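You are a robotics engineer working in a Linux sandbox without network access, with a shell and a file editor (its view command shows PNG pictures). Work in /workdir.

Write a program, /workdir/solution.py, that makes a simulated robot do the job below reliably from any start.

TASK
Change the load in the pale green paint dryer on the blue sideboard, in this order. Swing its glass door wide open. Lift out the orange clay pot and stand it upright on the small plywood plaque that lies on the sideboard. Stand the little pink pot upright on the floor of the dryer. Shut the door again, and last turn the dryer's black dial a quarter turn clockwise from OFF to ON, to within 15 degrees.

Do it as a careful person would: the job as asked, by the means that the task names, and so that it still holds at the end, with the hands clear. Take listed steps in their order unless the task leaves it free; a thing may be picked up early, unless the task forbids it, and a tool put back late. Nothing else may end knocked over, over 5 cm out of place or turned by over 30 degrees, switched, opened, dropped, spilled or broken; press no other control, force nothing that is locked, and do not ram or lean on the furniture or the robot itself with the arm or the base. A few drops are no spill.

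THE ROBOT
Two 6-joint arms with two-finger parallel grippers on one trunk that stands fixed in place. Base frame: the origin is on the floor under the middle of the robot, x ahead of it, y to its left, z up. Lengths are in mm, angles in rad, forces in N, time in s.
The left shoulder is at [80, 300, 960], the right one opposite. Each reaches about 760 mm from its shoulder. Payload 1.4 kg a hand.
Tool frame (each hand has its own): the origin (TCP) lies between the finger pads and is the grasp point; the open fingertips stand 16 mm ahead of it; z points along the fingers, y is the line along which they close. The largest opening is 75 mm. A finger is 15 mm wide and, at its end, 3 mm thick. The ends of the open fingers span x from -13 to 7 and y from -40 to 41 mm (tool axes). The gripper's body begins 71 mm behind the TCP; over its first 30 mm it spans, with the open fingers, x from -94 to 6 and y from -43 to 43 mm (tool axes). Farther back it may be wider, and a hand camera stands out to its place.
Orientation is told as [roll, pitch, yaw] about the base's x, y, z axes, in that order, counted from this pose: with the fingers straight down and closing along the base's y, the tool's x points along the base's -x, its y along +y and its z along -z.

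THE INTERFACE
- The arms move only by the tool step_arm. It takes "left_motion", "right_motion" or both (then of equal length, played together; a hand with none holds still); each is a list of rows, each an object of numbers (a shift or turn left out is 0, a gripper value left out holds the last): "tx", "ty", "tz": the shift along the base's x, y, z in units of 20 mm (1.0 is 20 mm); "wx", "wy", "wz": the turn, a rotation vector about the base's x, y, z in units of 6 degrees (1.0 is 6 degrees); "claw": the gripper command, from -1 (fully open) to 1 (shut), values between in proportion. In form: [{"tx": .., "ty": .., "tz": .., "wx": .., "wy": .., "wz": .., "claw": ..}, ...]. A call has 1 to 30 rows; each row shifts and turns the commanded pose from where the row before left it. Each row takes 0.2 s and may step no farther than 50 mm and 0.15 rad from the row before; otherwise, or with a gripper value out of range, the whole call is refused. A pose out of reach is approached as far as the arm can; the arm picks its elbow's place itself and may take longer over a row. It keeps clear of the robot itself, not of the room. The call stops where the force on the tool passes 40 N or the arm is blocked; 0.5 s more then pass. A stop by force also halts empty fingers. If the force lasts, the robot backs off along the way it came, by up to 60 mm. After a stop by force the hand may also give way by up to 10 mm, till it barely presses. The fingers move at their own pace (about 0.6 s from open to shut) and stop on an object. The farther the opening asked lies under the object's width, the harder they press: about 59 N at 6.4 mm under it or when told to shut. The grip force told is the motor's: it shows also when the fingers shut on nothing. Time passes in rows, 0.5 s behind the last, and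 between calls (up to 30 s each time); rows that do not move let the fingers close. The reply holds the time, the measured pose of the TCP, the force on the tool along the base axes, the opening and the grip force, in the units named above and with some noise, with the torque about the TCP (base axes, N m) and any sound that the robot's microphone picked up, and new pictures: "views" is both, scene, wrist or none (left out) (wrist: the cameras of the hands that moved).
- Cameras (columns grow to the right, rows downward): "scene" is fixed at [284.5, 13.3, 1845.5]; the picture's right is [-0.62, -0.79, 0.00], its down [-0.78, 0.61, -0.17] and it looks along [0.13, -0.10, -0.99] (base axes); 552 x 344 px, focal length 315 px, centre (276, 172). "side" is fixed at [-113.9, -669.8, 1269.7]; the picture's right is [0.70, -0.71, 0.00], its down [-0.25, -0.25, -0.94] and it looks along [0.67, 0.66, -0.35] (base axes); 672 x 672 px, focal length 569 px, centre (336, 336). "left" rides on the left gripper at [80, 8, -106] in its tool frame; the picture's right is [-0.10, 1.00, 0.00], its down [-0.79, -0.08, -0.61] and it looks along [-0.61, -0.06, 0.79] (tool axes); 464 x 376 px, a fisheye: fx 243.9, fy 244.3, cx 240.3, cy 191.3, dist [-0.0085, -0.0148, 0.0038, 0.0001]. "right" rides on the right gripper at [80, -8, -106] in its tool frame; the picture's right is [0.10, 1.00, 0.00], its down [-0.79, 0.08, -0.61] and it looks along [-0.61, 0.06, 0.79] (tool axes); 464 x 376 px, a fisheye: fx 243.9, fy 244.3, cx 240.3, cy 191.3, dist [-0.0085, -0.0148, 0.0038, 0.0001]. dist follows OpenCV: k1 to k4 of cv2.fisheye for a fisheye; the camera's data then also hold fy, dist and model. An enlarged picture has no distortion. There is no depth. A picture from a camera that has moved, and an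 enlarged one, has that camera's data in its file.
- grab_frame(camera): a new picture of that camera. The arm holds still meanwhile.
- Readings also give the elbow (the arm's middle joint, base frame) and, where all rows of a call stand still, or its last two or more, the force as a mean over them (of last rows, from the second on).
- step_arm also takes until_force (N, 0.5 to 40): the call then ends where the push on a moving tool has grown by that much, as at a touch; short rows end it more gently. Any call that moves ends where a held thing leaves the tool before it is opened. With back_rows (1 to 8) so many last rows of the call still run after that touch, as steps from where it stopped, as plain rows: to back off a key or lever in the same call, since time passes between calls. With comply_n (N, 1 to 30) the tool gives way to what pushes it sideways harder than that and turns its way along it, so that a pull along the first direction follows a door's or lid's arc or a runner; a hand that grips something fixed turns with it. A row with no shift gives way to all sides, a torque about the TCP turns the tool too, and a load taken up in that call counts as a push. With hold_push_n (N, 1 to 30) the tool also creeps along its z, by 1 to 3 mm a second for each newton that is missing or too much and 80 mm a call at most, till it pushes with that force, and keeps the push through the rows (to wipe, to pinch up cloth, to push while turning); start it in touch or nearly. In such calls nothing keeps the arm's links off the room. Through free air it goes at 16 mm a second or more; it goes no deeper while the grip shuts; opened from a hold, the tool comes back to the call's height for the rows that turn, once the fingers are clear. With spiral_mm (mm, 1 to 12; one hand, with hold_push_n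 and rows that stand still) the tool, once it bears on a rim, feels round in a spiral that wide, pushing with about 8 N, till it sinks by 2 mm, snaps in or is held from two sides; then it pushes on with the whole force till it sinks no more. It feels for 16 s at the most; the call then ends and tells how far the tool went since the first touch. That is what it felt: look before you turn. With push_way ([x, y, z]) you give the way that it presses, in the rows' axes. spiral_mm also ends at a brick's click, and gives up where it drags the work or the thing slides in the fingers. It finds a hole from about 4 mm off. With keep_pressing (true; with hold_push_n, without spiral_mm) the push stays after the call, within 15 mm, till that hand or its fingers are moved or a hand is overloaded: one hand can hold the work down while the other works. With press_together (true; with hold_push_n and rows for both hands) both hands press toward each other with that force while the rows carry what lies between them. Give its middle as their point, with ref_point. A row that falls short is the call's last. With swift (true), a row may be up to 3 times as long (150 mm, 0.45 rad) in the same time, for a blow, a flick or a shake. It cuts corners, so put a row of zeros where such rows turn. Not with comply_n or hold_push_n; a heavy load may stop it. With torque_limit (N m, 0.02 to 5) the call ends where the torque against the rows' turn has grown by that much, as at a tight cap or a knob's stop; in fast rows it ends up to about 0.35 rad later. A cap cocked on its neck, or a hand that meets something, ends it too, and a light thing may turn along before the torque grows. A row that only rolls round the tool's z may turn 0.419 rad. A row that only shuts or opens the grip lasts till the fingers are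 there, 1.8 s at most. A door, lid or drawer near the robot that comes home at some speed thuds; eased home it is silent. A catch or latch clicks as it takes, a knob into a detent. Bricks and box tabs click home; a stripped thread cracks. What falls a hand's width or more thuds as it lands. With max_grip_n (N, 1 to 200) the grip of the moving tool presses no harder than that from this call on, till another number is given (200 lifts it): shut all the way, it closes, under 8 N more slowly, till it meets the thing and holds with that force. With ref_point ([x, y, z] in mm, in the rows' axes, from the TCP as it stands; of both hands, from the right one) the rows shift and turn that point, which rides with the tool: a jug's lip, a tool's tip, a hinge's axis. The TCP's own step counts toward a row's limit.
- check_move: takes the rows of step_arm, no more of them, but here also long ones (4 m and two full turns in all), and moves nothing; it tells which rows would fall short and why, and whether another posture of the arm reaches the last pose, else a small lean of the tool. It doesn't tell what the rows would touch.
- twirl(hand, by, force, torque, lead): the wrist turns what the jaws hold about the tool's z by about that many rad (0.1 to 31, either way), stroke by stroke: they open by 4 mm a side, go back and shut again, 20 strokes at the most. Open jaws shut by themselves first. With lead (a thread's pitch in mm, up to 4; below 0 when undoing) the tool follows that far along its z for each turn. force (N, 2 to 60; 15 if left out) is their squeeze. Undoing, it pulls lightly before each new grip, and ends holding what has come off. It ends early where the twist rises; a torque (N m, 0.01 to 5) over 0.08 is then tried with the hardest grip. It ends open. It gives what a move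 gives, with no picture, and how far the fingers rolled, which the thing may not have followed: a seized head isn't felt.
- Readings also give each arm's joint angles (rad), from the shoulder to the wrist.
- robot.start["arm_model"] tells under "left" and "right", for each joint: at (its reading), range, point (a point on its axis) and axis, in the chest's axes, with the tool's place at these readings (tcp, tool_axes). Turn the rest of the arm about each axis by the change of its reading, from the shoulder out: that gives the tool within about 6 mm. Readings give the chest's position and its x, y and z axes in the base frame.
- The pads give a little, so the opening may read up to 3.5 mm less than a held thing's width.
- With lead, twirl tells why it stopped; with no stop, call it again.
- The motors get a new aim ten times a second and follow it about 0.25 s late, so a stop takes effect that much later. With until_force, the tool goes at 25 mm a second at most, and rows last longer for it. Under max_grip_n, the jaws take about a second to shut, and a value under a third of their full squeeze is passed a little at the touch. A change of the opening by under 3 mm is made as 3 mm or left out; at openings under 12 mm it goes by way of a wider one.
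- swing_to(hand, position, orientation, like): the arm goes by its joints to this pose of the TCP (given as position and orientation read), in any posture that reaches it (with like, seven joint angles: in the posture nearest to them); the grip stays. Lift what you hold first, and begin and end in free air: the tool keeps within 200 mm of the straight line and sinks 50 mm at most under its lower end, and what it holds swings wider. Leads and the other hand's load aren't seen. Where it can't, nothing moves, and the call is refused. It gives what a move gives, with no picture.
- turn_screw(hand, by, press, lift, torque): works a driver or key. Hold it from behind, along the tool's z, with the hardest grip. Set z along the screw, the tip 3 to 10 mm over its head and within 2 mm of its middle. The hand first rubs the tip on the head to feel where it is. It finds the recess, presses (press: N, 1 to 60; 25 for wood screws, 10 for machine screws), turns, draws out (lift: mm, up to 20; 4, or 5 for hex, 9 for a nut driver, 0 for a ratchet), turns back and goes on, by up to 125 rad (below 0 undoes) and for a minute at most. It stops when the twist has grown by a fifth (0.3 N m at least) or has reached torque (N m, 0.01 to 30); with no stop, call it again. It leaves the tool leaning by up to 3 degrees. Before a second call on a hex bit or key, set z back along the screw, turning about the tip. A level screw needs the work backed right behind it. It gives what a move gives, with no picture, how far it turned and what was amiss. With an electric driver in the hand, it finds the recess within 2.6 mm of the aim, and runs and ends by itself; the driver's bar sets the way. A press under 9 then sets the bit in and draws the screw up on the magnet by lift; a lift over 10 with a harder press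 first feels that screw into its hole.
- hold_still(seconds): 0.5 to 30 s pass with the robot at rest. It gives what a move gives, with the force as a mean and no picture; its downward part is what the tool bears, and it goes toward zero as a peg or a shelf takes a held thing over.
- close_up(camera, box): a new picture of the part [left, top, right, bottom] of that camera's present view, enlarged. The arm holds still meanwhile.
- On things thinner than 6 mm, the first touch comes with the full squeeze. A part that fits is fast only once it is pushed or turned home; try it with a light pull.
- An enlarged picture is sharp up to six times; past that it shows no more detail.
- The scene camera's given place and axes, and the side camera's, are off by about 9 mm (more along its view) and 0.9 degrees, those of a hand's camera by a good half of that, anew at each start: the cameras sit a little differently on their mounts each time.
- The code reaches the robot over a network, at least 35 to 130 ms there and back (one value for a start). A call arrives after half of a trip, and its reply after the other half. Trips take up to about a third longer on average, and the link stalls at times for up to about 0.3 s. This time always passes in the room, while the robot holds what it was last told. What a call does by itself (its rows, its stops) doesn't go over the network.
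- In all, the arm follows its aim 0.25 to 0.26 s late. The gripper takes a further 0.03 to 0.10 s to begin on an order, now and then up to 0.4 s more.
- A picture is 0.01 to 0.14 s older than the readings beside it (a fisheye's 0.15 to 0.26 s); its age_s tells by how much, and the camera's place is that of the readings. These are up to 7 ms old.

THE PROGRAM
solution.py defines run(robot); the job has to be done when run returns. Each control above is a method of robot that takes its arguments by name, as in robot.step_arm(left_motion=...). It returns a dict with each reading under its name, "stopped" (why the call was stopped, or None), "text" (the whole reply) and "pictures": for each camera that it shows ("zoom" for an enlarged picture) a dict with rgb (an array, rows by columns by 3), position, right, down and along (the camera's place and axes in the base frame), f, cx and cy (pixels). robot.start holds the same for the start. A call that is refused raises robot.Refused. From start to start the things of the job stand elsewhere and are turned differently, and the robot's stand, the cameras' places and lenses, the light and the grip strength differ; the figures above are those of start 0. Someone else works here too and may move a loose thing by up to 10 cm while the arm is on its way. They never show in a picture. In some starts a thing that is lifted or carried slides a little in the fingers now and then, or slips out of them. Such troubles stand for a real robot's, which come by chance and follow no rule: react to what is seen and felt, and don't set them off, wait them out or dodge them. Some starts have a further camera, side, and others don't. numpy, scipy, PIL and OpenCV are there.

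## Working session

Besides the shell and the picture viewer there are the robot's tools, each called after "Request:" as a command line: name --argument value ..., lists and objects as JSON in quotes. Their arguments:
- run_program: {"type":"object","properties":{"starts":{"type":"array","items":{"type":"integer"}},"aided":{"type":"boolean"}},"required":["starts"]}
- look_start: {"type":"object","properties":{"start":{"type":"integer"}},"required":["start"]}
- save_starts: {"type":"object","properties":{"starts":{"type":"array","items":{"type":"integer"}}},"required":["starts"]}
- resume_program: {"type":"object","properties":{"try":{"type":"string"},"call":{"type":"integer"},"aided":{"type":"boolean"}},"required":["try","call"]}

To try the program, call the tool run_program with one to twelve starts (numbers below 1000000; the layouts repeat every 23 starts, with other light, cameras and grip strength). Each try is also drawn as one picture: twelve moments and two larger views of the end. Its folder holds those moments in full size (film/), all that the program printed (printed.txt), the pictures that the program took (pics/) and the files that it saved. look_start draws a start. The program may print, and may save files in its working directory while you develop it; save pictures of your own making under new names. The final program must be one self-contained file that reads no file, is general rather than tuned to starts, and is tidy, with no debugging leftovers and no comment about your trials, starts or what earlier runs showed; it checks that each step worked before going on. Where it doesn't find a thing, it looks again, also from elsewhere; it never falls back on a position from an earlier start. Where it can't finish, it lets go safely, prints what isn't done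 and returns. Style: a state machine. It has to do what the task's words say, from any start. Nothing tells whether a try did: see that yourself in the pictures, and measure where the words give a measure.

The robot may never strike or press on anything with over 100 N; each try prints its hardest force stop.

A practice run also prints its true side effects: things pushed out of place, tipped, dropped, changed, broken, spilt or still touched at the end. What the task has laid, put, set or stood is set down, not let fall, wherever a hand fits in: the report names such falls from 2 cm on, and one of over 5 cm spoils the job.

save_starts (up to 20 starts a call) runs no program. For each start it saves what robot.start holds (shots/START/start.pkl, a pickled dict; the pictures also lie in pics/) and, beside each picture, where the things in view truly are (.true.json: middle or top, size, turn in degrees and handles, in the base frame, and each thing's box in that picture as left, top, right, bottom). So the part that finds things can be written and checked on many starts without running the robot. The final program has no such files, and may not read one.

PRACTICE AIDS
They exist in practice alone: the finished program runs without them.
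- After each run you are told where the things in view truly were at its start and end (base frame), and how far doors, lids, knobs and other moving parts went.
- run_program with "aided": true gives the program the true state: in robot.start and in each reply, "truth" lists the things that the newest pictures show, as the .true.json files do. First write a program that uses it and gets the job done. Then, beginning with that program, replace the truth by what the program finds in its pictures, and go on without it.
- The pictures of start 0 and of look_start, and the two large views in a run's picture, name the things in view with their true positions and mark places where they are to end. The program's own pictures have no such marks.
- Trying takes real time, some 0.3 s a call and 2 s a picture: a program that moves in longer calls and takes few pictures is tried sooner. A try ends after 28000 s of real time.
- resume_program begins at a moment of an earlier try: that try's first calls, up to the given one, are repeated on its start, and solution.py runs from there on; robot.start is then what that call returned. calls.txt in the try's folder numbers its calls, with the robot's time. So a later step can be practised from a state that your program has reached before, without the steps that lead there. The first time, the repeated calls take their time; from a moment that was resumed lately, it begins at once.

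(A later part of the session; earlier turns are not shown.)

View /workdir/dev/b.png

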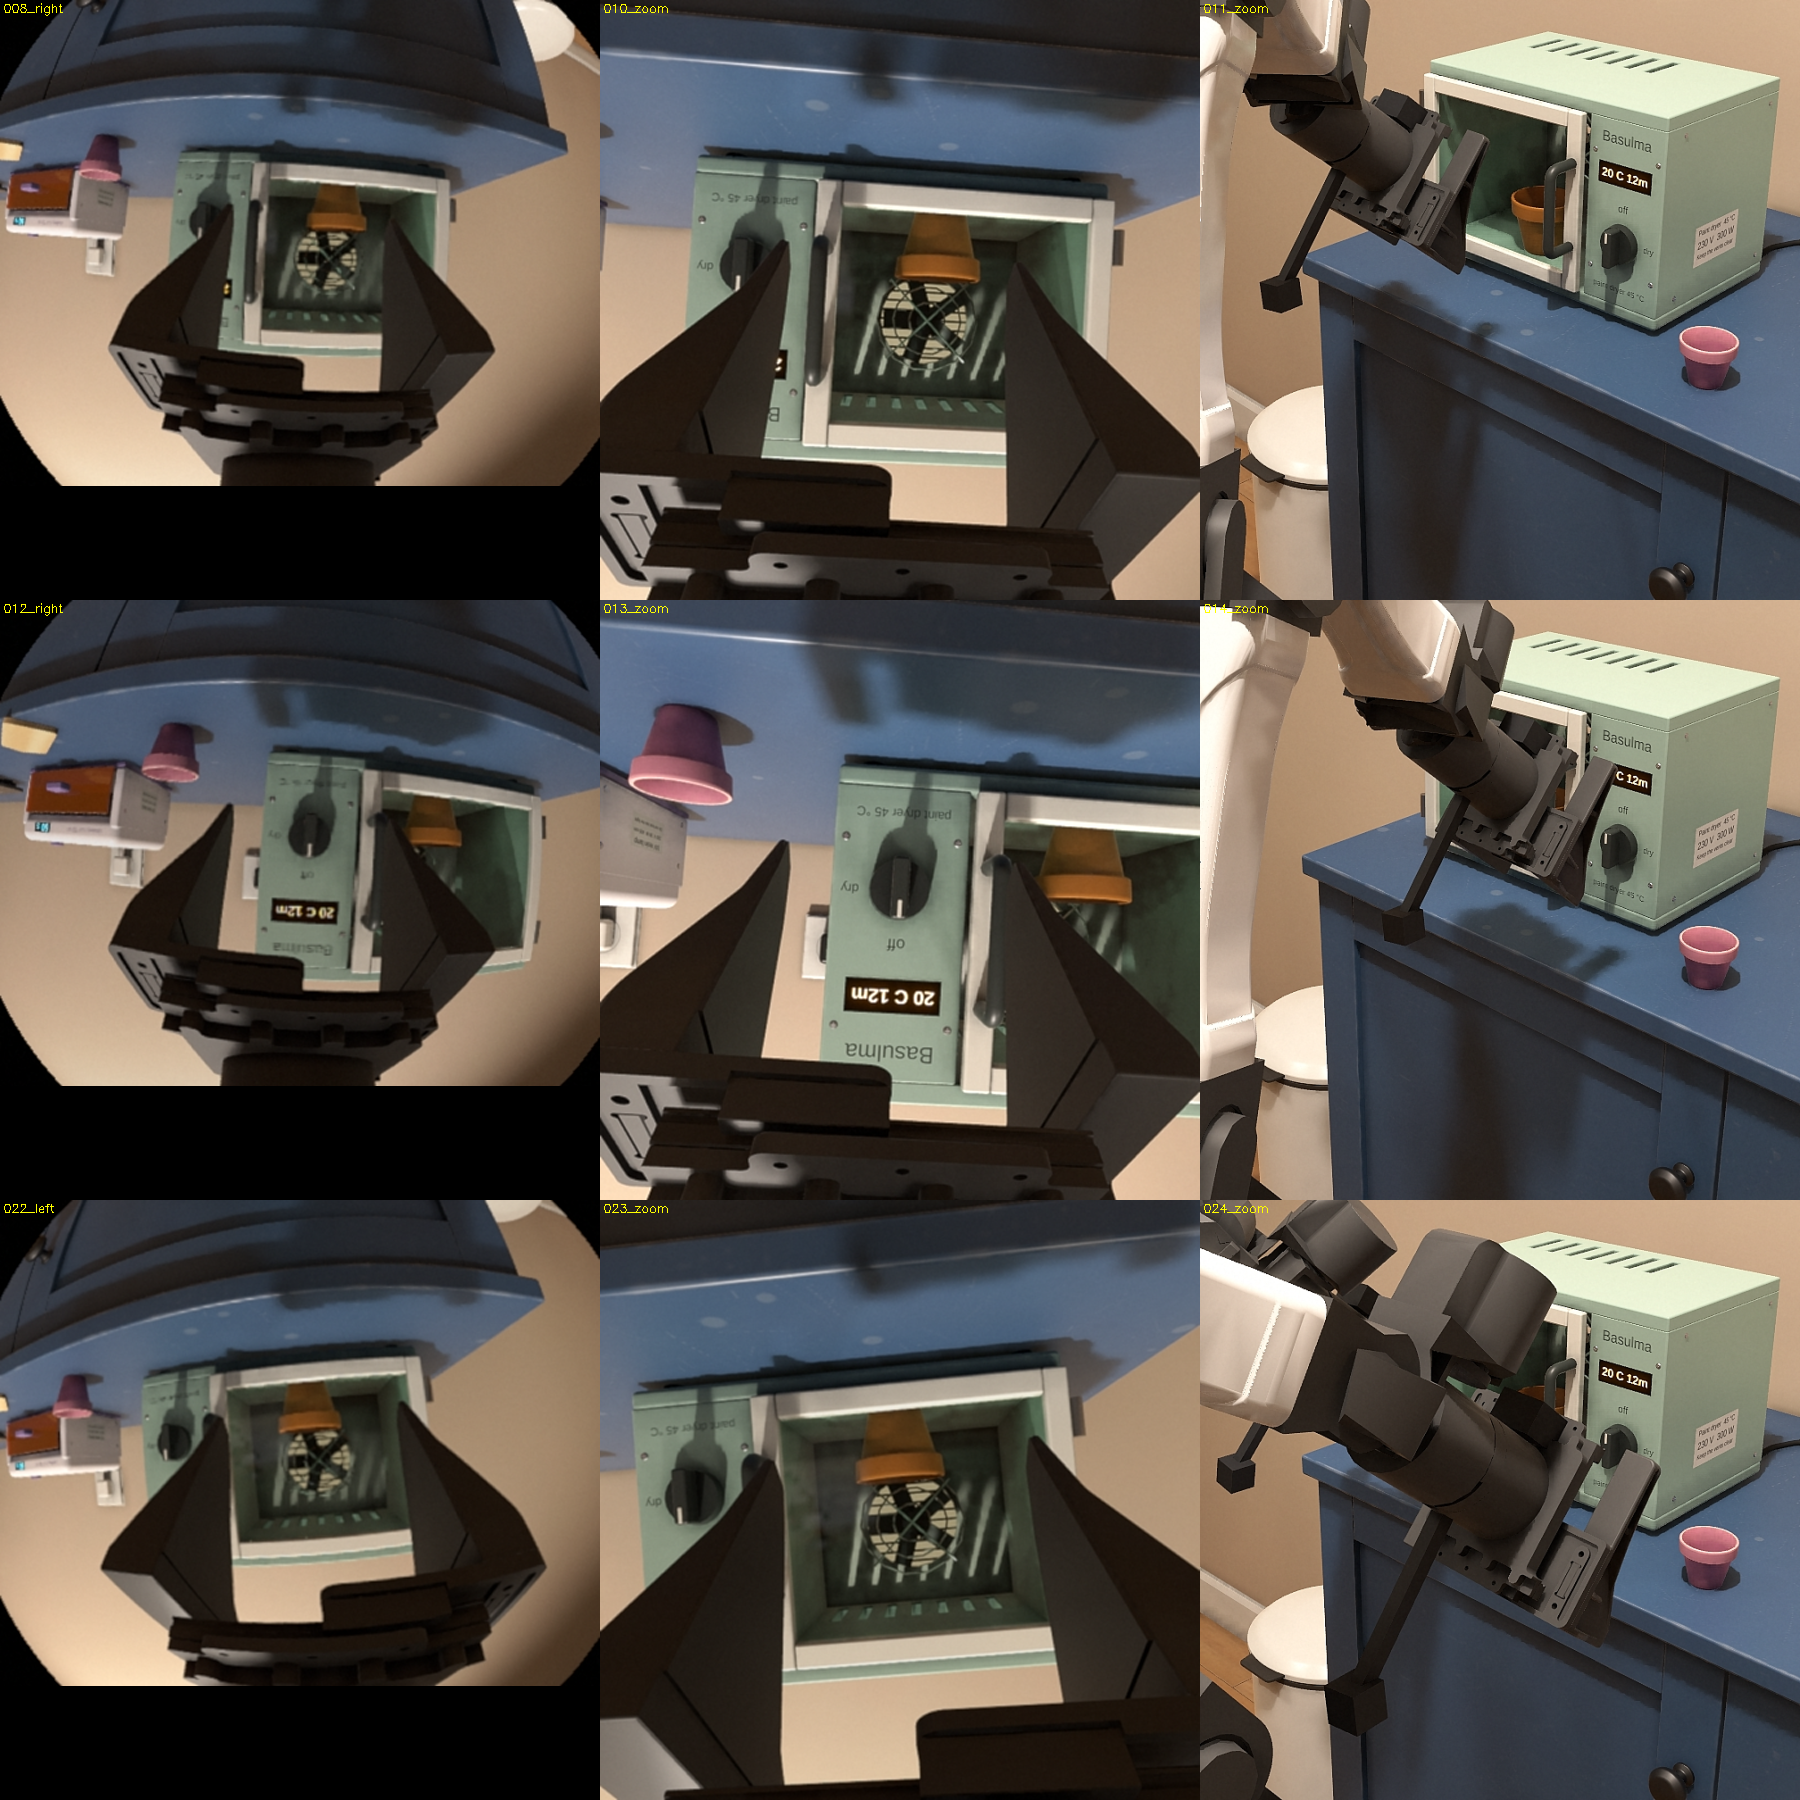

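```bash
cd /workdir; cat > dev/geo.py <<'E'
import numpy as np, cv2, json, pickle
from scipy.spatial.transform import Rotation as Rot
from scipy.optimize import least_squares
def load(path):
    c=json.load(open(path[:-4]+'.json'))
    for k in ('position','right','down','along'): c[k]=np.array(c[k],float)
    c['rgb']=cv2.imread(path)[...,::-1].copy()
    return c
def axes(c):
    R=np.array([c['right'],c['down'],c['along']]).T
    u,_,v=np.linalg.svd(R); return u@v
def proj_cam(c,X):
    X=np.atleast_2d(X)
    if c.get('model')=='fisheye':
        r=np.hypot(X[:,0],X[:,1])+1e-9; t=np.arctan2(r,X[:,2]); k=c['dist']
        d=t*(1+k[0]*t**2+k[1]*t**4+k[2]*t**6+k[3]*t**8)/r
        return np.c_[c['cx']+c['f']*d*X[:,0],c['cy']+c['fy']*d*X[:,1]]
    return np.c_[c['cx']+c['f']*X[:,0]/X[:,2],c['cy']+c['f']*X[:,1]/X[:,2]]
def proj(c,X,R=None,p=None):
    R=axes(c) if R is None else R; p=c['position'] if p is None else p
    return proj_cam(c,(np.atleast_2d(X)-p)@R)
def ray_cam(c,uv):
    uv=np.atleast_2d(uv).astype(float)
    x=(uv[:,0]-c['cx'])/c['f']; y=(uv[:,1]-c['cy'])/c.get('fy',c['f'])
    if c.get('model')=='fisheye':
        d=np.hypot(x,y)+1e-12; t=d.copy(); k=c['dist']
        for _ in range(12): t=d/(1+k[0]*t**2+k[1]*t**4+k[2]*t**6+k[3]*t**8)
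        return np.c_[np.sin(t)*x/d,np.sin(t)*y/d,np.cos(t)]
    v=np.c_[x,y,np.ones_like(x)]; return v/np.linalg.norm(v,axis=1)[:,None]
def rect(c,o,u,v,w,h,s,R=None,p=None):
    a,b=np.meshgrid((np.arange(int(w*s))+.5)/s,(np.arange(int(h*s))+.5)/s)
    X=np.array(o)+a[...,None]*np.array(u)+b[...,None]*np.array(v)
    uv=proj(c,X.reshape(-1,3),R,p).reshape(*a.shape,2).astype(np.float32)-0.5
    return cv2.remap(c['rgb'],uv[...,0],uv[...,1],cv2.INTER_CUBIC)
E
python3 - <<'E'
import sys; sys.path.insert(0,'/workdir/dev')
from geo import *
c=load('/workdir/runs/004_start0/pics/011_zoom.png')
print(c['f'],c['cx'],c['cy'])
im=cv2.resize(c['rgb'][20:440,230:672],None,fx=3,fy=3,interpolation=cv2.INTER_CUBIC)
cv2.imwrite('/workdir/dev/a.png',im[...,::-1])
print(proj(c,[[640,-130,880],[600,-80,905],[640,-164,1004],[812,-164,1004],[812,112,1004],[640,112,1004],[640,-164,808],[608,-244,840]])*3-[690,60])
E
```

```text
1275.4 271.0 226.2
[[ 679.4824428   777.92327728]
 [ 435.26845968  679.12386554]
 [ 818.90801807  345.80733303]
 [1185.27631398  217.17984277]
 [ 413.58770737   62.95634566]
 [  27.34213179  154.64097743]
 [ 770.65559349 1068.12551389]
 [ 975.88449071 1101.35118006]]
```

View /workdir/dev/a.png

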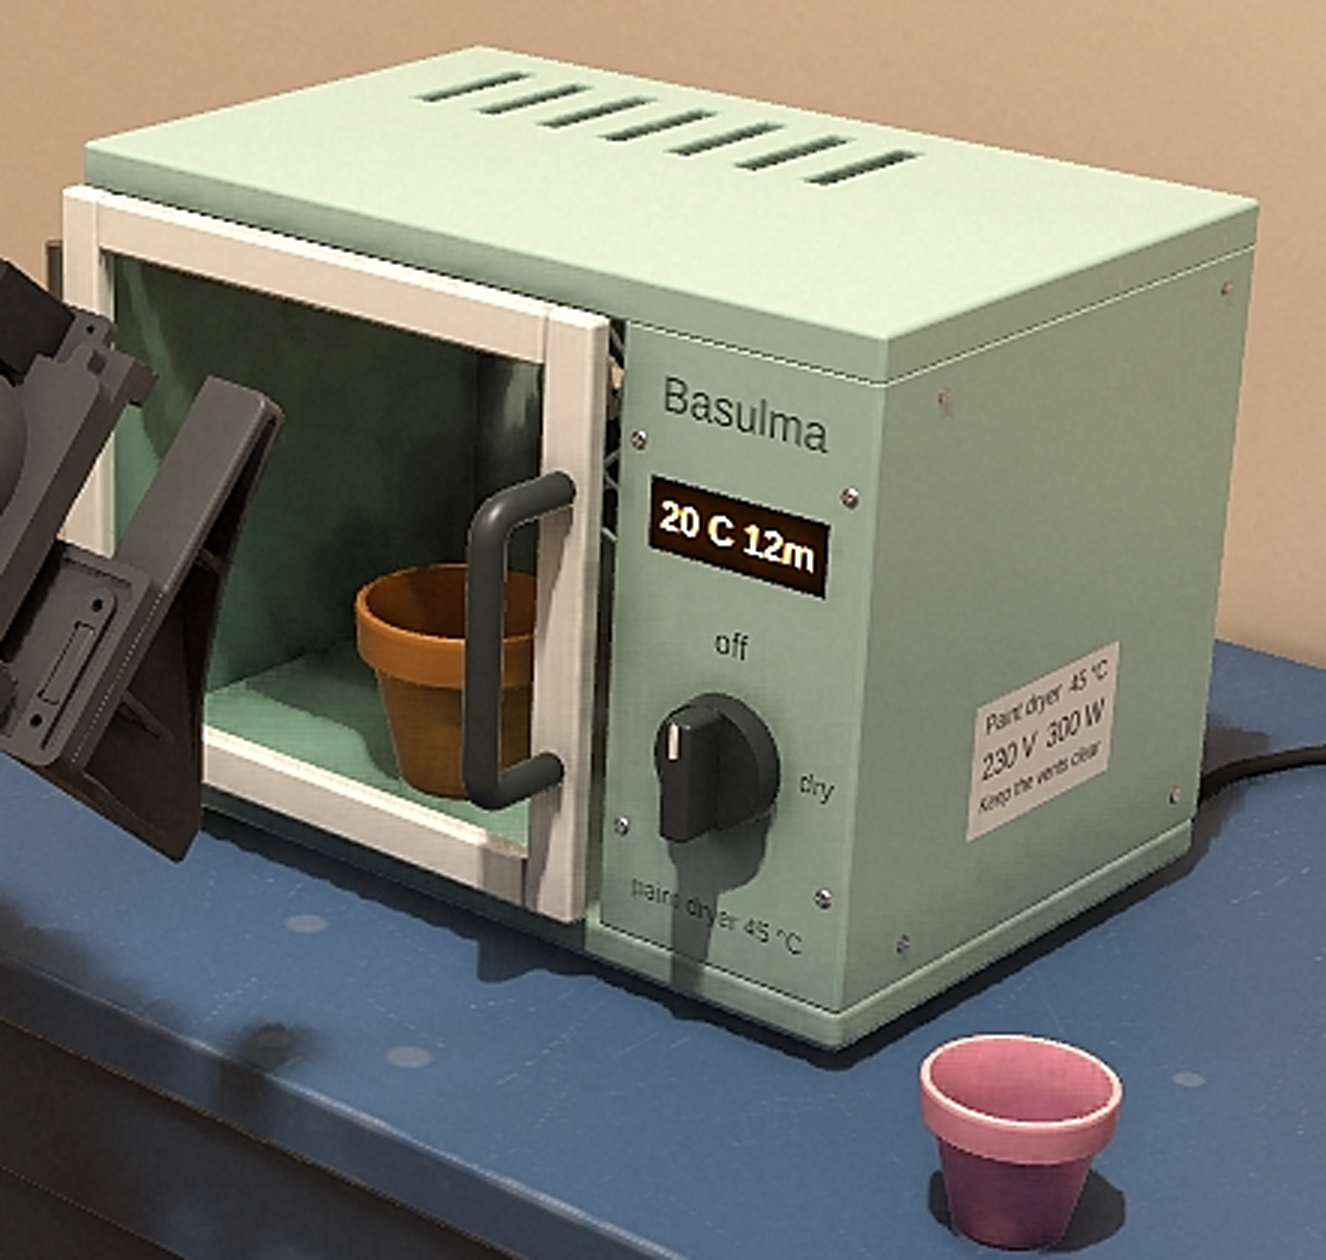

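```bash
cd /workdir; python3 - <<'E'
import sys; sys.path.insert(0,'/workdir/dev')
from geo import *
c=load('/workdir/runs/004_start0/pics/011_zoom.png')
uv=(np.array([[886,338],[1258,202],[480,45],[86,146],[836,1049],[1190,846],[1021,1080],[482,650]])+[690,60])/3
def pts(q):
    w=q[6]; zb=q[7]
    return np.array([[640,-26-w,1004],[812,-26-w,1004],[812,-26+w,1004],[640,-26+w,1004],[640,-26-w,zb],[812,-26-w,zb],[608,-244,840],[600,-80,905]])
def pose(q): return Rot.from_rotvec(q[:3]).as_matrix()@axes(c), c['position']+q[3:6]
def res(q): return np.r_[(proj(c,pts(q),*pose(q))-uv).ravel(),q[3:6]/20]
s=least_squares(res,[0,0,0,0,0,0,138,808],x_scale=[.01]*3+[10]*5); print(s.x.round(3),s.fun.round(1))
R,p=pose(s.x)
def show(x,name):
    im=rect(c,[x,130,1020],[0,-1,0],[0,0,-1],310,230,4,R,p)
    for y in range(-170,131,10):
        u=int((130-y)*4); cv2.line(im,(u,0),(u,12 if y%50 else 24),(255,0,0),1)
        if y%20==0: cv2.putText(im,str(y),(u-12,36),0,.4,(255,0,0),1)
    for z in range(800,1021,10):
        v=int((1020-z)*4); cv2.line(im,(0,v),(12,v),(255,0,0),1); cv2.putText(im,str(z),(14,v+4),0,.4,(255,0,0),1)
    return im
cv2.imwrite('/workdir/dev/a.png',show(640,'')[...,::-1])
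def hit(px,x):
    d=ray_cam(c,(np.array(px)+[690,60])/3)[0]@R.T; return (p+d*(x-p[0])/d[0]).round(1)
for x in (626,628,630):
  print(x,[hit(k,x) for k in [(64,190),(590,327),(568,922),(545,362),(527,857),(98,248)]])
print([hit(k,640) for k in [(626,321),(600,920),(886,383),(836,1013),(651,476),(831,527),(825,599),(649,545),(638,439),(850,497),(622,826),(823,899)]])
print([hit(k,600) for k in [(490,515),(484,790)]])
E
```

```text
[ 2.00000e-03  1.40000e-02  3.30000e-02  3.20800e+00 -2.34990e+01
  9.80800e+00  1.42187e+02  8.09513e+02] [-1.8 -1.  -0.4  0.5 -1.6 -0.1  0.3 -2.5  0.1 -1.5  1.1  1.7 -0.6 -0.4
  3.   3.2  0.2 -1.2  0.5]
626 [array([626. , 111.4, 991.9]), array([626. , -88.3, 992.2]), array([626. , -87.7, 822.5]), array([626. , -73.6, 979.6]), array([626. , -72.4, 837. ]), array([626. ,  97.1, 977.1])]
628 [array([628. , 113.5, 991.1]), array([628. , -86.7, 991.5]), array([628. , -86. , 821.2]), array([628. , -71.9, 978.8]), array([628. , -70.7, 835.8]), array([628. ,  99.3, 976.3])]
630 [array([630. , 115.7, 990.3]), array([630. , -85. , 990.7]), array([630. , -84.4, 820. ]), array([630. , -70.2, 978. ]), array([630. , -69. , 834.6]), array([630. , 101.4, 975.5])]
[array([640. , -88.8, 990.9]), array([640. , -87.5, 818.3]), array([ 640. , -170.6,  992.3]), array([ 640. , -167.5,  818.5]), array([640. , -99. , 950.8]), array([ 640. , -156.9,  951.3]), array([ 640. , -156.3,  931.7]), array([640. , -99.3, 931.6]), array([640. , -94.2, 959.9]), array([ 640. , -162.1,  960.5]), array([640. , -93.9, 848.8]), array([ 640. , -161.2,  849.4])]
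[array([600. , -78.5, 945. ]), array([600. , -78.7, 867.2])]
```

View /workdir/dev/a.png

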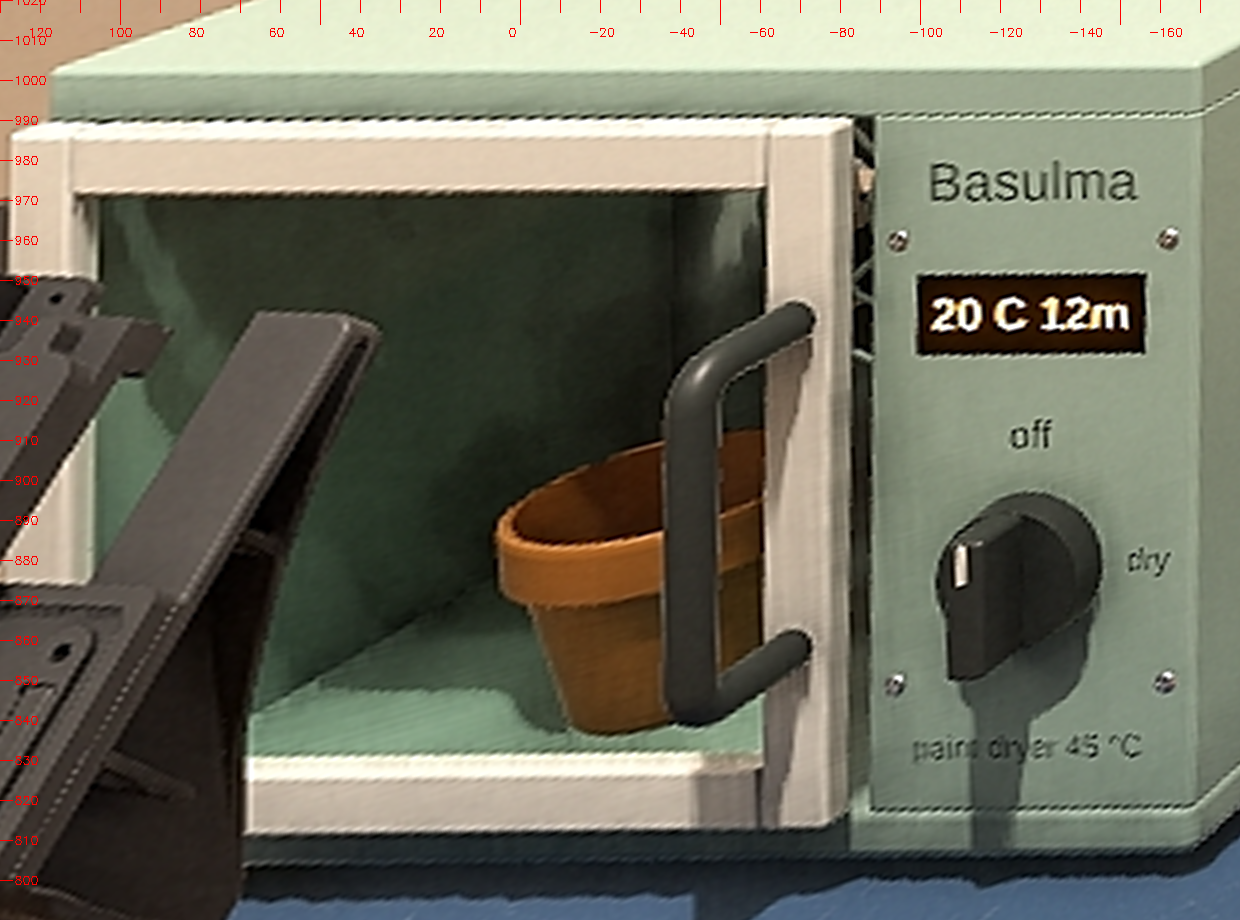

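```bash
cd /workdir; cat > solution.py <<'E'
import numpy as np, pickle
from scipy.spatial.transform import Rotation as Rot
R0=np.diag([-1.,1,-1])
def pose(r,h): return np.array(r[h+'_position']), Rot.from_euler('xyz',r[h+'_orientation']).as_matrix()@R0
def aim(yaw,pitch,roll=0): return Rot.from_euler('ZYZ',[yaw,pitch-90,0],degrees=True).as_matrix()@R0@Rot.from_euler('z',roll,degrees=True).as_matrix()
def run(robot):
    out=[]
    cmd={h:pose(robot.start,h) for h in('left','right')}
    def go(h,p,R,claw=None,**kw):
        p0,Ra=cmd[h]; d=np.array(p)-p0; w=Rot.from_matrix(R@Ra.T).as_rotvec()
        n=int(max(np.linalg.norm(d)/30,np.linalg.norm(w)/0.12))+1
        rows=[dict(tx=d[0]/n/20,ty=d[1]/n/20,tz=d[2]/n/20,wx=np.degrees(w[0])/n/6,wy=np.degrees(w[1])/n/6,wz=np.degrees(w[2])/n/6)]*n+[{}]*3
        if claw is not None: rows[0]=dict(rows[0],claw=claw); rows+=[{}]*3
        r=robot.step_arm(**{h+'_motion':rows},**kw); cmd[h]=(np.array(p,float),R)
        pp,RR=pose(r,h); print(h,np.round(p),'err',np.round(pp-p,1),np.round(np.degrees(Rot.from_matrix(RR@R.T).as_rotvec()),1),r[h+'_joint angles'],r[h+'_contact_force'],r['stopped'],r[h+'_grip_width'])
        return r
    def zoom(cam,box):
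        r=robot.close_up(camera=cam,box=box); out.append(('zoom',cam,r))
    T={t['name']:t for t in robot.start['truth']}
    O=np.array(T['dryer dial']['pivot'])+[0,130,-80]
    out.append(('start',O,robot.start))
    rng=np.random.default_rng(int(robot.start['left_position'][0]*10))
    go('left',[330,380,1000],aim(0,50)); go('right',[330,-380,1000],aim(0,50))
    for h,s in (('right',-1),('left',1)):
        for c in (-1,0,0.8,-1):
            r=go(h,[350,s*250,960],aim(-s*25,45),claw=c,views='wrist'); out.append(('view',h,r))
            zoom(h,[130,90,350,310])
        for k in range(20):
            x=O[0]-rng.uniform(95,250); y=O[1]-30+s*rng.uniform(-60,280); z=rng.uniform(890,1040)
            yaw=np.degrees(np.arctan2(O[1]-30-y,O[0]-x+100))+rng.uniform(-15,15)
            pitch=38+np.degrees(np.arctan2(z-900,O[0]-x+130))+rng.uniform(-22,5)
            r=go(h,[x,y,z],aim(yaw,pitch,rng.uniform(-25,25)),views='wrist'); out.append(('view',h,r))
            if k<6: zoom(h,[100,30,380,310])
        go(h,[330,s*380,1000],aim(0,50))
    pickle.dump(out,open('out.pkl','wb'))
E
```

```text
(no output)
```

Request:
run_program --starts '[0,1,2]' --aided true

```text
start 0: the program ran to its end; ended at 138 s after 72 calls; force stops 0; side effects: none; picture: runs/005_start0/film.png
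truly, at the start (base frame, mm): dryer door middle [632.0, 4.0, 906.0], turned to 0.0 degrees (shut 0.0, open 110.0); spare clay pot middle [690.0, 0.0, 848.0], turned 90.0 degrees; spare plaque middle [584.0, -412.0, 803.0], turned -54.0 degrees; painted mini pot middle [608.0, -244.0, 820.0], turned 17.0 degrees; dryer dial middle [631.0, -130.0, 880.0], turned to 0.0 degrees (shut 0.0, open 90.0)
truly, at the end (base frame, mm): dryer door middle [632.0, 4.0, 906.0], turned to 0.0 degrees (shut 0.0, open 110.0); spare clay pot middle [690.0, 0.0, 848.0], turned 90.0 degrees; spare plaque middle [584.0, -412.0, 803.0], turned -54.0 degrees; painted mini pot middle [608.0, -244.0, 820.0], turned 17.0 degrees; dryer dial middle [631.0, -130.0, 880.0], turned to 0.0 degrees (shut 0.0, open 90.0); lamp start key middle [730.0, -480.0, 902.0], slid to -0.0 (shut 0.0, open 3.0); lamp tray middle [727.0, -430.0, 821.0], slid to 0.0 (shut 0.0, open 115.0)
truly, parts that move: dryer door turns from 0 (shut) to 110 (open) degrees: 0 at the start, 0 to 0 on the way, 0 at the end; dryer dial turns from 0 (shut) to 90 (open) degrees: 0 at the start, 0 to 0 on the way, 0 at the end; lamp start key slides from 0 (shut) to 3 (open) mm: -0 at the start, -0 to -0 on the way, -0 at the end; lamp tray slides from 0 (shut) to 115 (open) mm: 0 at the start, 0 to 0 on the way, 0 at the end; dryer fan turns from 0 (shut) to 360 (open) degrees: 0 at the start, 0 to 0 on the way, 0 at the end; top sideboard drawer slides from 0 (shut) to 348 (open) mm: 0 at the start, 0 to 0 on the way, 0 at the end
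 909.] err [ 1.9 -0.9  3.8] [-0.7  0.1 -0. ] [0.81, 0.218, 0.0, 2.386, -0.621, 2.053, -0.215] [-0.4, 1.5, 1.7] None 74.9
left [ 531.   13. 1028.] err [-19.2   4.6 -20.6] [-0.  -8.6 -4. ] [0.635, 0.948, 0.0, 0.365, 1.328, 1.871, 0.188] [-6.1, 4.4, -2.0] None 74.9
left [ 464.  100. 1036.] err [-17.3   1.7 -20.4] [-0.2 -8.6 -1.6] [0.527, -0.023, 0.0, 1.974, 0.232, 1.717, 0.028] [2.4, -2.7, 1.8] None 74.9
left [463. -20. 920.] err [-18.9   6.  -19.7] [ 3.6 -8.  -1.8] [0.859, 0.525, 0.0, 1.655, 0.339, 2.274, 0.7] [-2.3, 3.5, 0.4] None 74.9
left [ 474.  244. 1025.] err [-19.7   4.5 -21.2] [-2.  -8.8 -0.2] [-0.035, 0.094, 0.0, 1.749, 0.696, 1.07, -0.377] [-4.5, -0.9, -2.9] None 74.9
left [428.  19. 986.] err [-20.7   8.4 -24.2] [ 1.1 -8.4 -1.2] [0.745, 0.11, 0.0, 1.986, 0.208, 1.88, 0.372] [-1.8, 2.4, -1.0] None 74.9
left [509. -86. 978.] err [-19.4   5.6 -18.5] [ 6.2 -6.   0.4] [0.894, 0.874, 0.0, 0.831, 0.935, 2.412, 1.255] [-3.9, 7.3, -2.1] None 74.9
left [ 533.  109. 1011.] err [-20.5   5.1 -19.4] [-2.1 -9.2 -0.3] [0.319, 0.379, 0.0, 1.449, 0.62, 1.339, -0.072] [-3.5, 0.9, -1.2] None 74.9
left [514.   9. 990.] err [-22.5   6.1 -16.1] [ 2.4 -8.7 -0.8] [0.677, 0.387, 0.0, 1.599, 0.323, 1.991, 0.496] [-2.2, 1.3, -0.4] None 74.9
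left [445. 197. 900.] err [-17.9   5.3 -18.1] [-3.1 -8.8  1.7] [-0.061, 0.29, 0.0, 2.697, -1.115, 0.754, -0.049] [0.8, 0.2, 2.7] None 74.9
left [504.  11. 989.] err [-19.3   7.3 -19.5] [ 4.4 -7.8 -1.6] [0.688, 0.565, 0.0, 1.225, 0.819, 2.073, 0.827] [-6.9, 6.5, -2.8] None 74.9
left [437.  16. 928.] err [-17.4   7.3 -26.5] [ 0.2 -8.3 -1.1] [0.754, 0.234, 0.0, 2.161, -0.171, 1.895, 0.194] [2.4, -1.5, -1.3] None 74.9
left [ 398.  132. 1037.] err [-18.5   6.4 -26.3] [-1.1 -7.9 -2.1] [0.482, -0.079, 0.0, 1.861, 0.726, 1.6, 0.002] [-1.4, -0.3, -2.5] None 74.9
left [484. 206. 920.] err [-22.5   5.8 -22.1] [-5.8 -5.5 -3.1] [0.014, 0.18, 0.0, 2.183, 0.108, 0.843, -1.016] [-2.2, -0.5, -0.5] None 74.9
left [526. 109. 894.] err [-20.7   7.6 -21.7] [ 0.  -8.9  0.3] [0.363, 0.552, 0.0, 2.457, -1.295, 1.491, -0.005] [-2.1, 0.7, 1.8] None 74.9
left [411. -88. 948.] err [-18.1   8.6 -19.6] [ 5.1 -6.6  0.9] [1.065, 0.536, 0.0, 1.576, 0.471, 2.487, 1.23] [-1.6, 5.5, -0.1] None 74.9
left [511.  48. 895.] err [-17.5   5.9 -15.7] [-0.  -9.6  0.4] [0.574, 0.442, 0.0, 2.274, -0.801, 1.778, 0.117] [0.4, -0.6, 1.7] None 74.9
left [ 330  380 1000] err [-19.7   4.8 -25.4] [ 2.6 -8.  -1.9] [-0.478, -0.597, 0.0, 2.438, 0.518, 1.23, -0.386] [0.5, -0.2, -2.3] None 74.9

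start 1: the program ran to its end; ended at 137 s after 72 calls; force stops 0; side effects: none; picture: runs/005_start1/film.png
truly, at the start (base frame, mm): dryer door middle [582.0, 104.0, 906.0], turned to 0.0 degrees (shut 0.0, open 110.0); spare clay pot middle [640.0, 100.0, 848.0], turned 90.0 degrees; spare plaque middle [549.0, -364.0, 803.0], turned 60.0 degrees; painted mini pot middle [583.0, -175.0, 820.0], turned -158.0 degrees; paint dryer top [660.0, 105.0, 820.0], turned 90.0 degrees; dryer dial middle [581.0, -30.0, 880.0], turned to 0.0 degrees (shut 0.0, open 90.0)
truly, at the end (base frame, mm): dryer door middle [582.0, 104.0, 906.0], turned to 0.0 degrees (shut 0.0, open 110.0); spare clay pot middle [640.0, 100.0, 848.0], turned 90.0 degrees; spare plaque middle [549.0, -364.0, 803.0], turned 60.0 degrees; painted mini pot middle [583.0, -175.0, 820.0], turned -158.0 degrees; paint dryer top [660.0, 105.0, 820.0], turned 90.0 degrees; dryer dial middle [581.0, -30.0, 880.0], turned to 0.0 degrees (shut 0.0, open 90.0); lamp start key middle [680.0, -380.0, 902.0], slid to -0.0 (shut 0.0, open 3.0); lamp tray middle [677.0, -330.0, 821.0], slid to 0.0 (shut 0.0, open 115.0); kitchen scale tare button middle [534.0, -675.0, 819.0], slid to -0.0 (shut 0.0, open 2.0); UV resin lamp middle [710.0, -330.0, 850.0], turned -90.0 degrees; kitchen scale middle [620.0, -620.0, 809.0], turned -90.0 degrees
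truly, parts that move: dryer door turns from 0 (shut) to 110 (open) degrees: 0 at the start, 0 to 0 on the way, 0 at the end; dryer dial turns from 0 (shut) to 90 (open) degrees: 0 at the start, 0 to 0 on the way, 0 at the end; lamp start key slides from 0 (shut) to 3 (open) mm: -0 at the start, -0 to -0 on the way, -0 at the end; lamp tray slides from 0 (shut) to 115 (open) mm: 0 at the start, 0 to 0 on the way, 0 at the end; kitchen scale tare button slides from 0 (shut) to 2 (open) mm: -0 at the start, -0 to -0 on the way, -0 at the end; dryer fan turns from 0 (shut) to 360 (open) degrees: 0 at the start, 0 to 0 on the way, 0 at the end
, 0.075] [2.0, -3.2, -0.1] None 75.1
left [ 420.  315. 1019.] err [-0.5 -0.2 -1.9] [0.2 0.2 0.1] [-0.305, -0.021, 0.0, 1.854, 0.784, 0.794, -0.794] [-2.8, -2.5, -2.4] None 75.1
left [ 394.  184. 1011.] err [ 0.1  0.1 -1.2] [-0.2 -0.2 -0.2] [0.271, -0.044, 0.0, 1.812, 0.806, 1.379, -0.213] [-3.8, 1.3, -2.5] None 75.1
left [357. 264. 938.] err [ 1.2  2.  -0.2] [0.  0.7 0.2] [-0.216, -0.368, 0.0, 2.56, 0.161, 0.798, -0.634] [3.1, 0.5, 0.6] None 75.1
left [417.  69. 922.] err [-2.4  1.7  0.4] [-0.5 -0.  -0.3] [0.723, 0.236, 0.0, 1.909, 0.403, 2.1, 0.59] [-2.2, 4.4, -1.2] None 75.1
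left [ 468.  290. 1009.] err [0.2 1.6 1.4] [ 0.  -0.1  0.4] [-0.037, 0.117, 0.0, 1.665, 0.799, 1.229, -0.876] [-3.2, -0.7, -2.7] None 75.1
left [ 490.  150. 1004.] err [-5.8 -0.4 -1.6] [-0.1  0.4 -0.5] [0.326, 0.164, 0.0, 1.705, 0.518, 1.623, 0.363] [-3.2, 1.6, 0.1] None 75.1
left [471. 160. 959.] err [ 1.7  0.8 -3.3] [0.  0.8 0.6] [0.36, 0.126, 0.0, 1.948, 0.297, 1.557, -0.415] [4.1, -1.2, 0.6] None 75.1
left [386. 259. 995.] err [ 0.3 -1.1  1.2] [ 0.2 -0.  -0.2] [-0.014, -0.244, 0.0, 2.107, 0.579, 1.319, 0.12] [2.0, -1.0, 0.0] None 75.1
left [ 404.  187. 1028.] err [-0.5  0.5  0.9] [-0.7  0.   0.2] [0.295, -0.15, 0.0, 1.901, 0.656, 1.482, -0.171] [-0.9, 1.5, -2.0] None 75.1
left [460. 101. 975.] err [-3.2 -1.5  2. ] [-0.7 -0.1 -0. ] [0.564, 0.344, 0.0, 1.497, 0.768, 1.848, 0.063] [-4.4, 3.6, -2.0] None 75.1
left [ 428.  269. 1035.] err [ 0.3 -2.8 -0.4] [0.2 0.1 0.3] [0.005, -0.169, 0.0, 1.936, 0.593, 1.257, -0.492] [3.3, 0.1, 1.3] None 75.1
left [413. 331. 899.] err [-1.8 -0.8  7. ] [ 0.5 -0.2  0.2] [-0.382, 0.14, 0.0, 2.128, 0.456, 0.75, -0.693] [-0.1, -0.5, 1.3] None 75.1
left [343.  22. 948.] err [-5.9  1.2  2. ] [-0.1  0.  -0.2] [1.0, 0.215, 0.0, 1.801, 0.801, 2.332, 1.29] [-1.4, 4.5, -0.9] None 75.1
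left [ 459.  334. 1035.] err [-3.  -2.  -3.6] [0.4 0.2 0.3] [-0.298, 0.215, 0.0, 1.492, 0.983, 0.904, -0.501] [-4.1, -1.2, -1.1] None 75.1
left [415. 295. 918.] err [ 0.3  0.5 -1.2] [0.1 0.5 0.6] [-0.286, -0.087, 0.0, 2.553, -0.237, 0.73, -0.712] [0.6, -0.2, 0.3] None 75.1
left [ 489.  330. 1011.] err [-2.7 -1.3  2.3] [-0.3 -0.   0.4] [-0.223, 0.414, 0.0, 1.241, 1.248, 0.922, -1.367] [-0.3, 0.1, 0.2] None 75.1
left [399. 179. 907.] err [ 2.4 -1.9  4. ] [-0.1 -0.4 -0.1] [0.333, -0.148, 0.0, 2.772, -0.67, 1.438, -0.401] [0.4, 0.6, 2.5] None 75.1
left [ 330  380 1000] err [-0.9 -2.5 -2.3] [ 0.1 -0.1 -0. ] [-0.375, -0.419, 0.0, 2.189, 0.707, 1.335, -0.293] [-1.1, -1.6, -1.7] None 75.1

start 2: the program ran to its end; ended at 132 s after 72 calls; force stops 0; side effects: none; picture: runs/005_start2/film.png
truly, at the start (base frame, mm): dryer door middle [632.0, 104.0, 906.0], turned to 0.0 degrees (shut 0.0, open 110.0); spare clay pot middle [690.0, 100.0, 848.0], turned 90.0 degrees; spare plaque middle [592.0, -402.0, 803.0], turned 117.0 degrees; painted mini pot middle [715.0, -142.0, 820.0], turned -127.0 degrees; paint dryer top [710.0, 105.0, 820.0], turned 90.0 degrees; dryer dial middle [631.0, -30.0, 880.0], turned to 0.0 degrees (shut 0.0, open 90.0); lamp tray middle [727.0, -330.0, 821.0], slid to 0.0 (shut 0.0, open 115.0); lamp start key middle [730.0, -380.0, 902.0], slid to -0.0 (shut 0.0, open 3.0); UV resin lamp middle [760.0, -330.0, 850.0], turned -90.0 degrees; kitchen scale tare button middle [584.0, -675.0, 819.0], slid to -0.0 (shut 0.0, open 2.0); top sideboard drawer middle [698.0, -450.0, 628.0], slid to 0.0 (shut 0.0, open 348.0); kitchen scale middle [670.0, -620.0, 809.0], turned -90.0 degrees
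truly, at the end (base frame, mm): dryer door middle [632.0, 104.0, 906.0], turned to 0.0 degrees (shut 0.0, open 110.0); spare clay pot middle [690.0, 100.0, 848.0], turned 90.0 degrees; spare plaque middle [592.0, -402.0, 803.0], turned 117.0 degrees; painted mini pot middle [715.0, -142.0, 820.0], turned -127.0 degrees; paint dryer top [710.0, 105.0, 820.0], turned 90.0 degrees; dryer dial middle [631.0, -30.0, 880.0], turned to 0.0 degrees (shut 0.0, open 90.0); kitchen scale tare button middle [584.0, -675.0, 819.0], slid to -0.0 (shut 0.0, open 2.0); lamp start key middle [730.0, -380.0, 902.0], slid to -0.0 (shut 0.0, open 3.0)
truly, parts that move: dryer door turns from 0 (shut) to 110 (open) degrees: 0 at the start, 0 to 0 on the way, 0 at the end; dryer dial turns from 0 (shut) to 90 (open) degrees: 0 at the start, 0 to 0 on the way, 0 at the end; lamp tray slides from 0 (shut) to 115 (open) mm: 0 at the start, 0 to 0 on the way, 0 at the end; lamp start key slides from 0 (shut) to 3 (open) mm: -0 at the start, -0 to -0 on the way, -0 at the end; kitchen scale tare button slides from 0 (shut) to 2 (open) mm: -0 at the start, -0 to -0 on the way, -0 at the end; top sideboard drawer slides from 0 (shut) to 348 (open) mm: 0 at the start, 0 to 0 on the way, 0 at the end; dryer fan turns from 0 (shut) to 360 (open) degrees: 0 at the start, 0 to 0 on the way, 0 at the end
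7, 0.599] [-4.2, 3.0, 0.3] None 75.1
left [508.  66. 996.] err [ -3.1   9.4 -12. ] [ 0.1  0.8 -1. ] [0.557, 0.611, 0.0, 1.065, 0.962, 1.864, 0.098] [8.9, -6.3, 3.3] None 75.1
left [466.  37. 957.] err [-2.3 11.5 -5.9] [ 0.  -0.5 -1.2] [0.644, 0.307, 0.0, 1.737, 0.367, 1.939, 0.487] [5.1, -3.6, 0.4] None 75.1
left [540. 108. 892.] err [-2.2  8.   5.8] [-0.7 -1.4 -1. ] [0.436, 0.431, 0.0, 1.888, -0.091, 1.777, -0.044] [0.4, 0.9, 2.2] None 75.1
left [430. 182. 938.] err [-0.9 11.2 -2.1] [-0.2 -1.2 -1.1] [0.227, -0.047, 0.0, 2.218, 0.176, 1.491, 0.176] [1.2, -0.2, -0.4] None 75.1
left [502.  31. 950.] err [-2.5 12.9  0.8] [-0.6 -0.8 -1.8] [0.723, 0.539, 0.0, 1.449, 0.513, 2.32, 0.508] [-3.6, 4.7, -0.1] None 75.1
left [405. 103. 919.] err [-3.5  9.7 -3.8] [ 0.5 -0.7 -1.3] [0.611, 0.044, 0.0, 2.197, 0.192, 1.97, 0.581] [3.1, -2.9, 0.4] None 75.1
left [545. 129. 932.] err [-6.5 11.8  0. ] [-0.3 -0.6 -1.3] [0.391, 0.298, 0.0, 2.089, -0.363, 1.744, -0.143] [-4.6, 0.5, -0.2] None 75.1
left [508. 315. 998.] err [-3.9 10.2  1.1] [-0.6 -0.6 -0.8] [-0.169, 0.234, 0.0, 1.602, 0.696, 1.091, -0.761] [-3.3, -2.4, -1.7] None 75.1
left [491.  36. 911.] err [-2.5 12.9  0.2] [-0.8 -1.2 -1.6] [0.642, 0.438, 0.0, 1.733, 0.225, 1.991, 0.314] [-3.9, 4.2, -0.4] None 75.1
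left [539.  82. 905.] err [-0.1  8.6  6.5] [-0.6 -1.5 -1.3] [0.559, 0.447, 0.0, 2.028, -0.482, 2.035, -0.051] [-0.4, -1.3, 2.6] None 75.1
left [503. 338. 968.] err [-2.2  9.8 -2. ] [-0.5 -0.6 -1.2] [-0.286, 0.208, 0.0, 1.843, 0.419, 0.892, -0.848] [-4.3, -1.8, -1.2] None 75.1
left [439.  30. 942.] err [-3.5 11.6 -0.9] [-0.1 -1.3 -1. ] [0.745, 0.368, 0.0, 1.642, 0.674, 2.197, 1.199] [-2.7, 3.1, 0.1] None 75.1
left [440. 240. 973.] err [-3.2 10.3 -1.8] [-0.6 -0.2 -1.2] [0.003, -0.019, 0.0, 2.004, 0.555, 1.072, -0.97] [-2.5, -0.6, -1.1] None 75.1
left [420. 208. 968.] err [-1.3 11.7 -3.6] [-0.3 -0.  -1.7] [0.213, -0.286, 0.0, 2.473, -0.093, 1.464, -0.346] [3.9, 0.3, 0.1] None 75.1
left [460. 134. 982.] err [-1.6 12.9 -1.2] [-0.8 -0.9 -1.6] [0.384, 0.091, 0.0, 1.868, 0.431, 1.545, -0.269] [-4.2, 2.0, -1.5] None 75.1
left [498. 285. 893.] err [-3.4 11.8 -0.1] [-0.8 -1.  -1.2] [-0.22, 0.384, 0.0, 1.892, 0.33, 0.778, -0.724] [-3.9, -2.4, -0.1] None 75.1
left [494. 282. 903.] err [-1.5 10.  -4.2] [-1.2 -0.8 -1.6] [-0.22, 0.284, 0.0, 2.108, -0.023, 0.803, -0.44] [4.4, 1.0, 0.3] None 75.1
left [ 330  380 1000] err [-0.4 10.  -5.8] [-0.6 -0.8 -2.1] [-0.452, -0.393, 0.0, 2.187, 0.696, 1.253, -0.375] [0.6, -1.6, -1.5] None 75.1
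```

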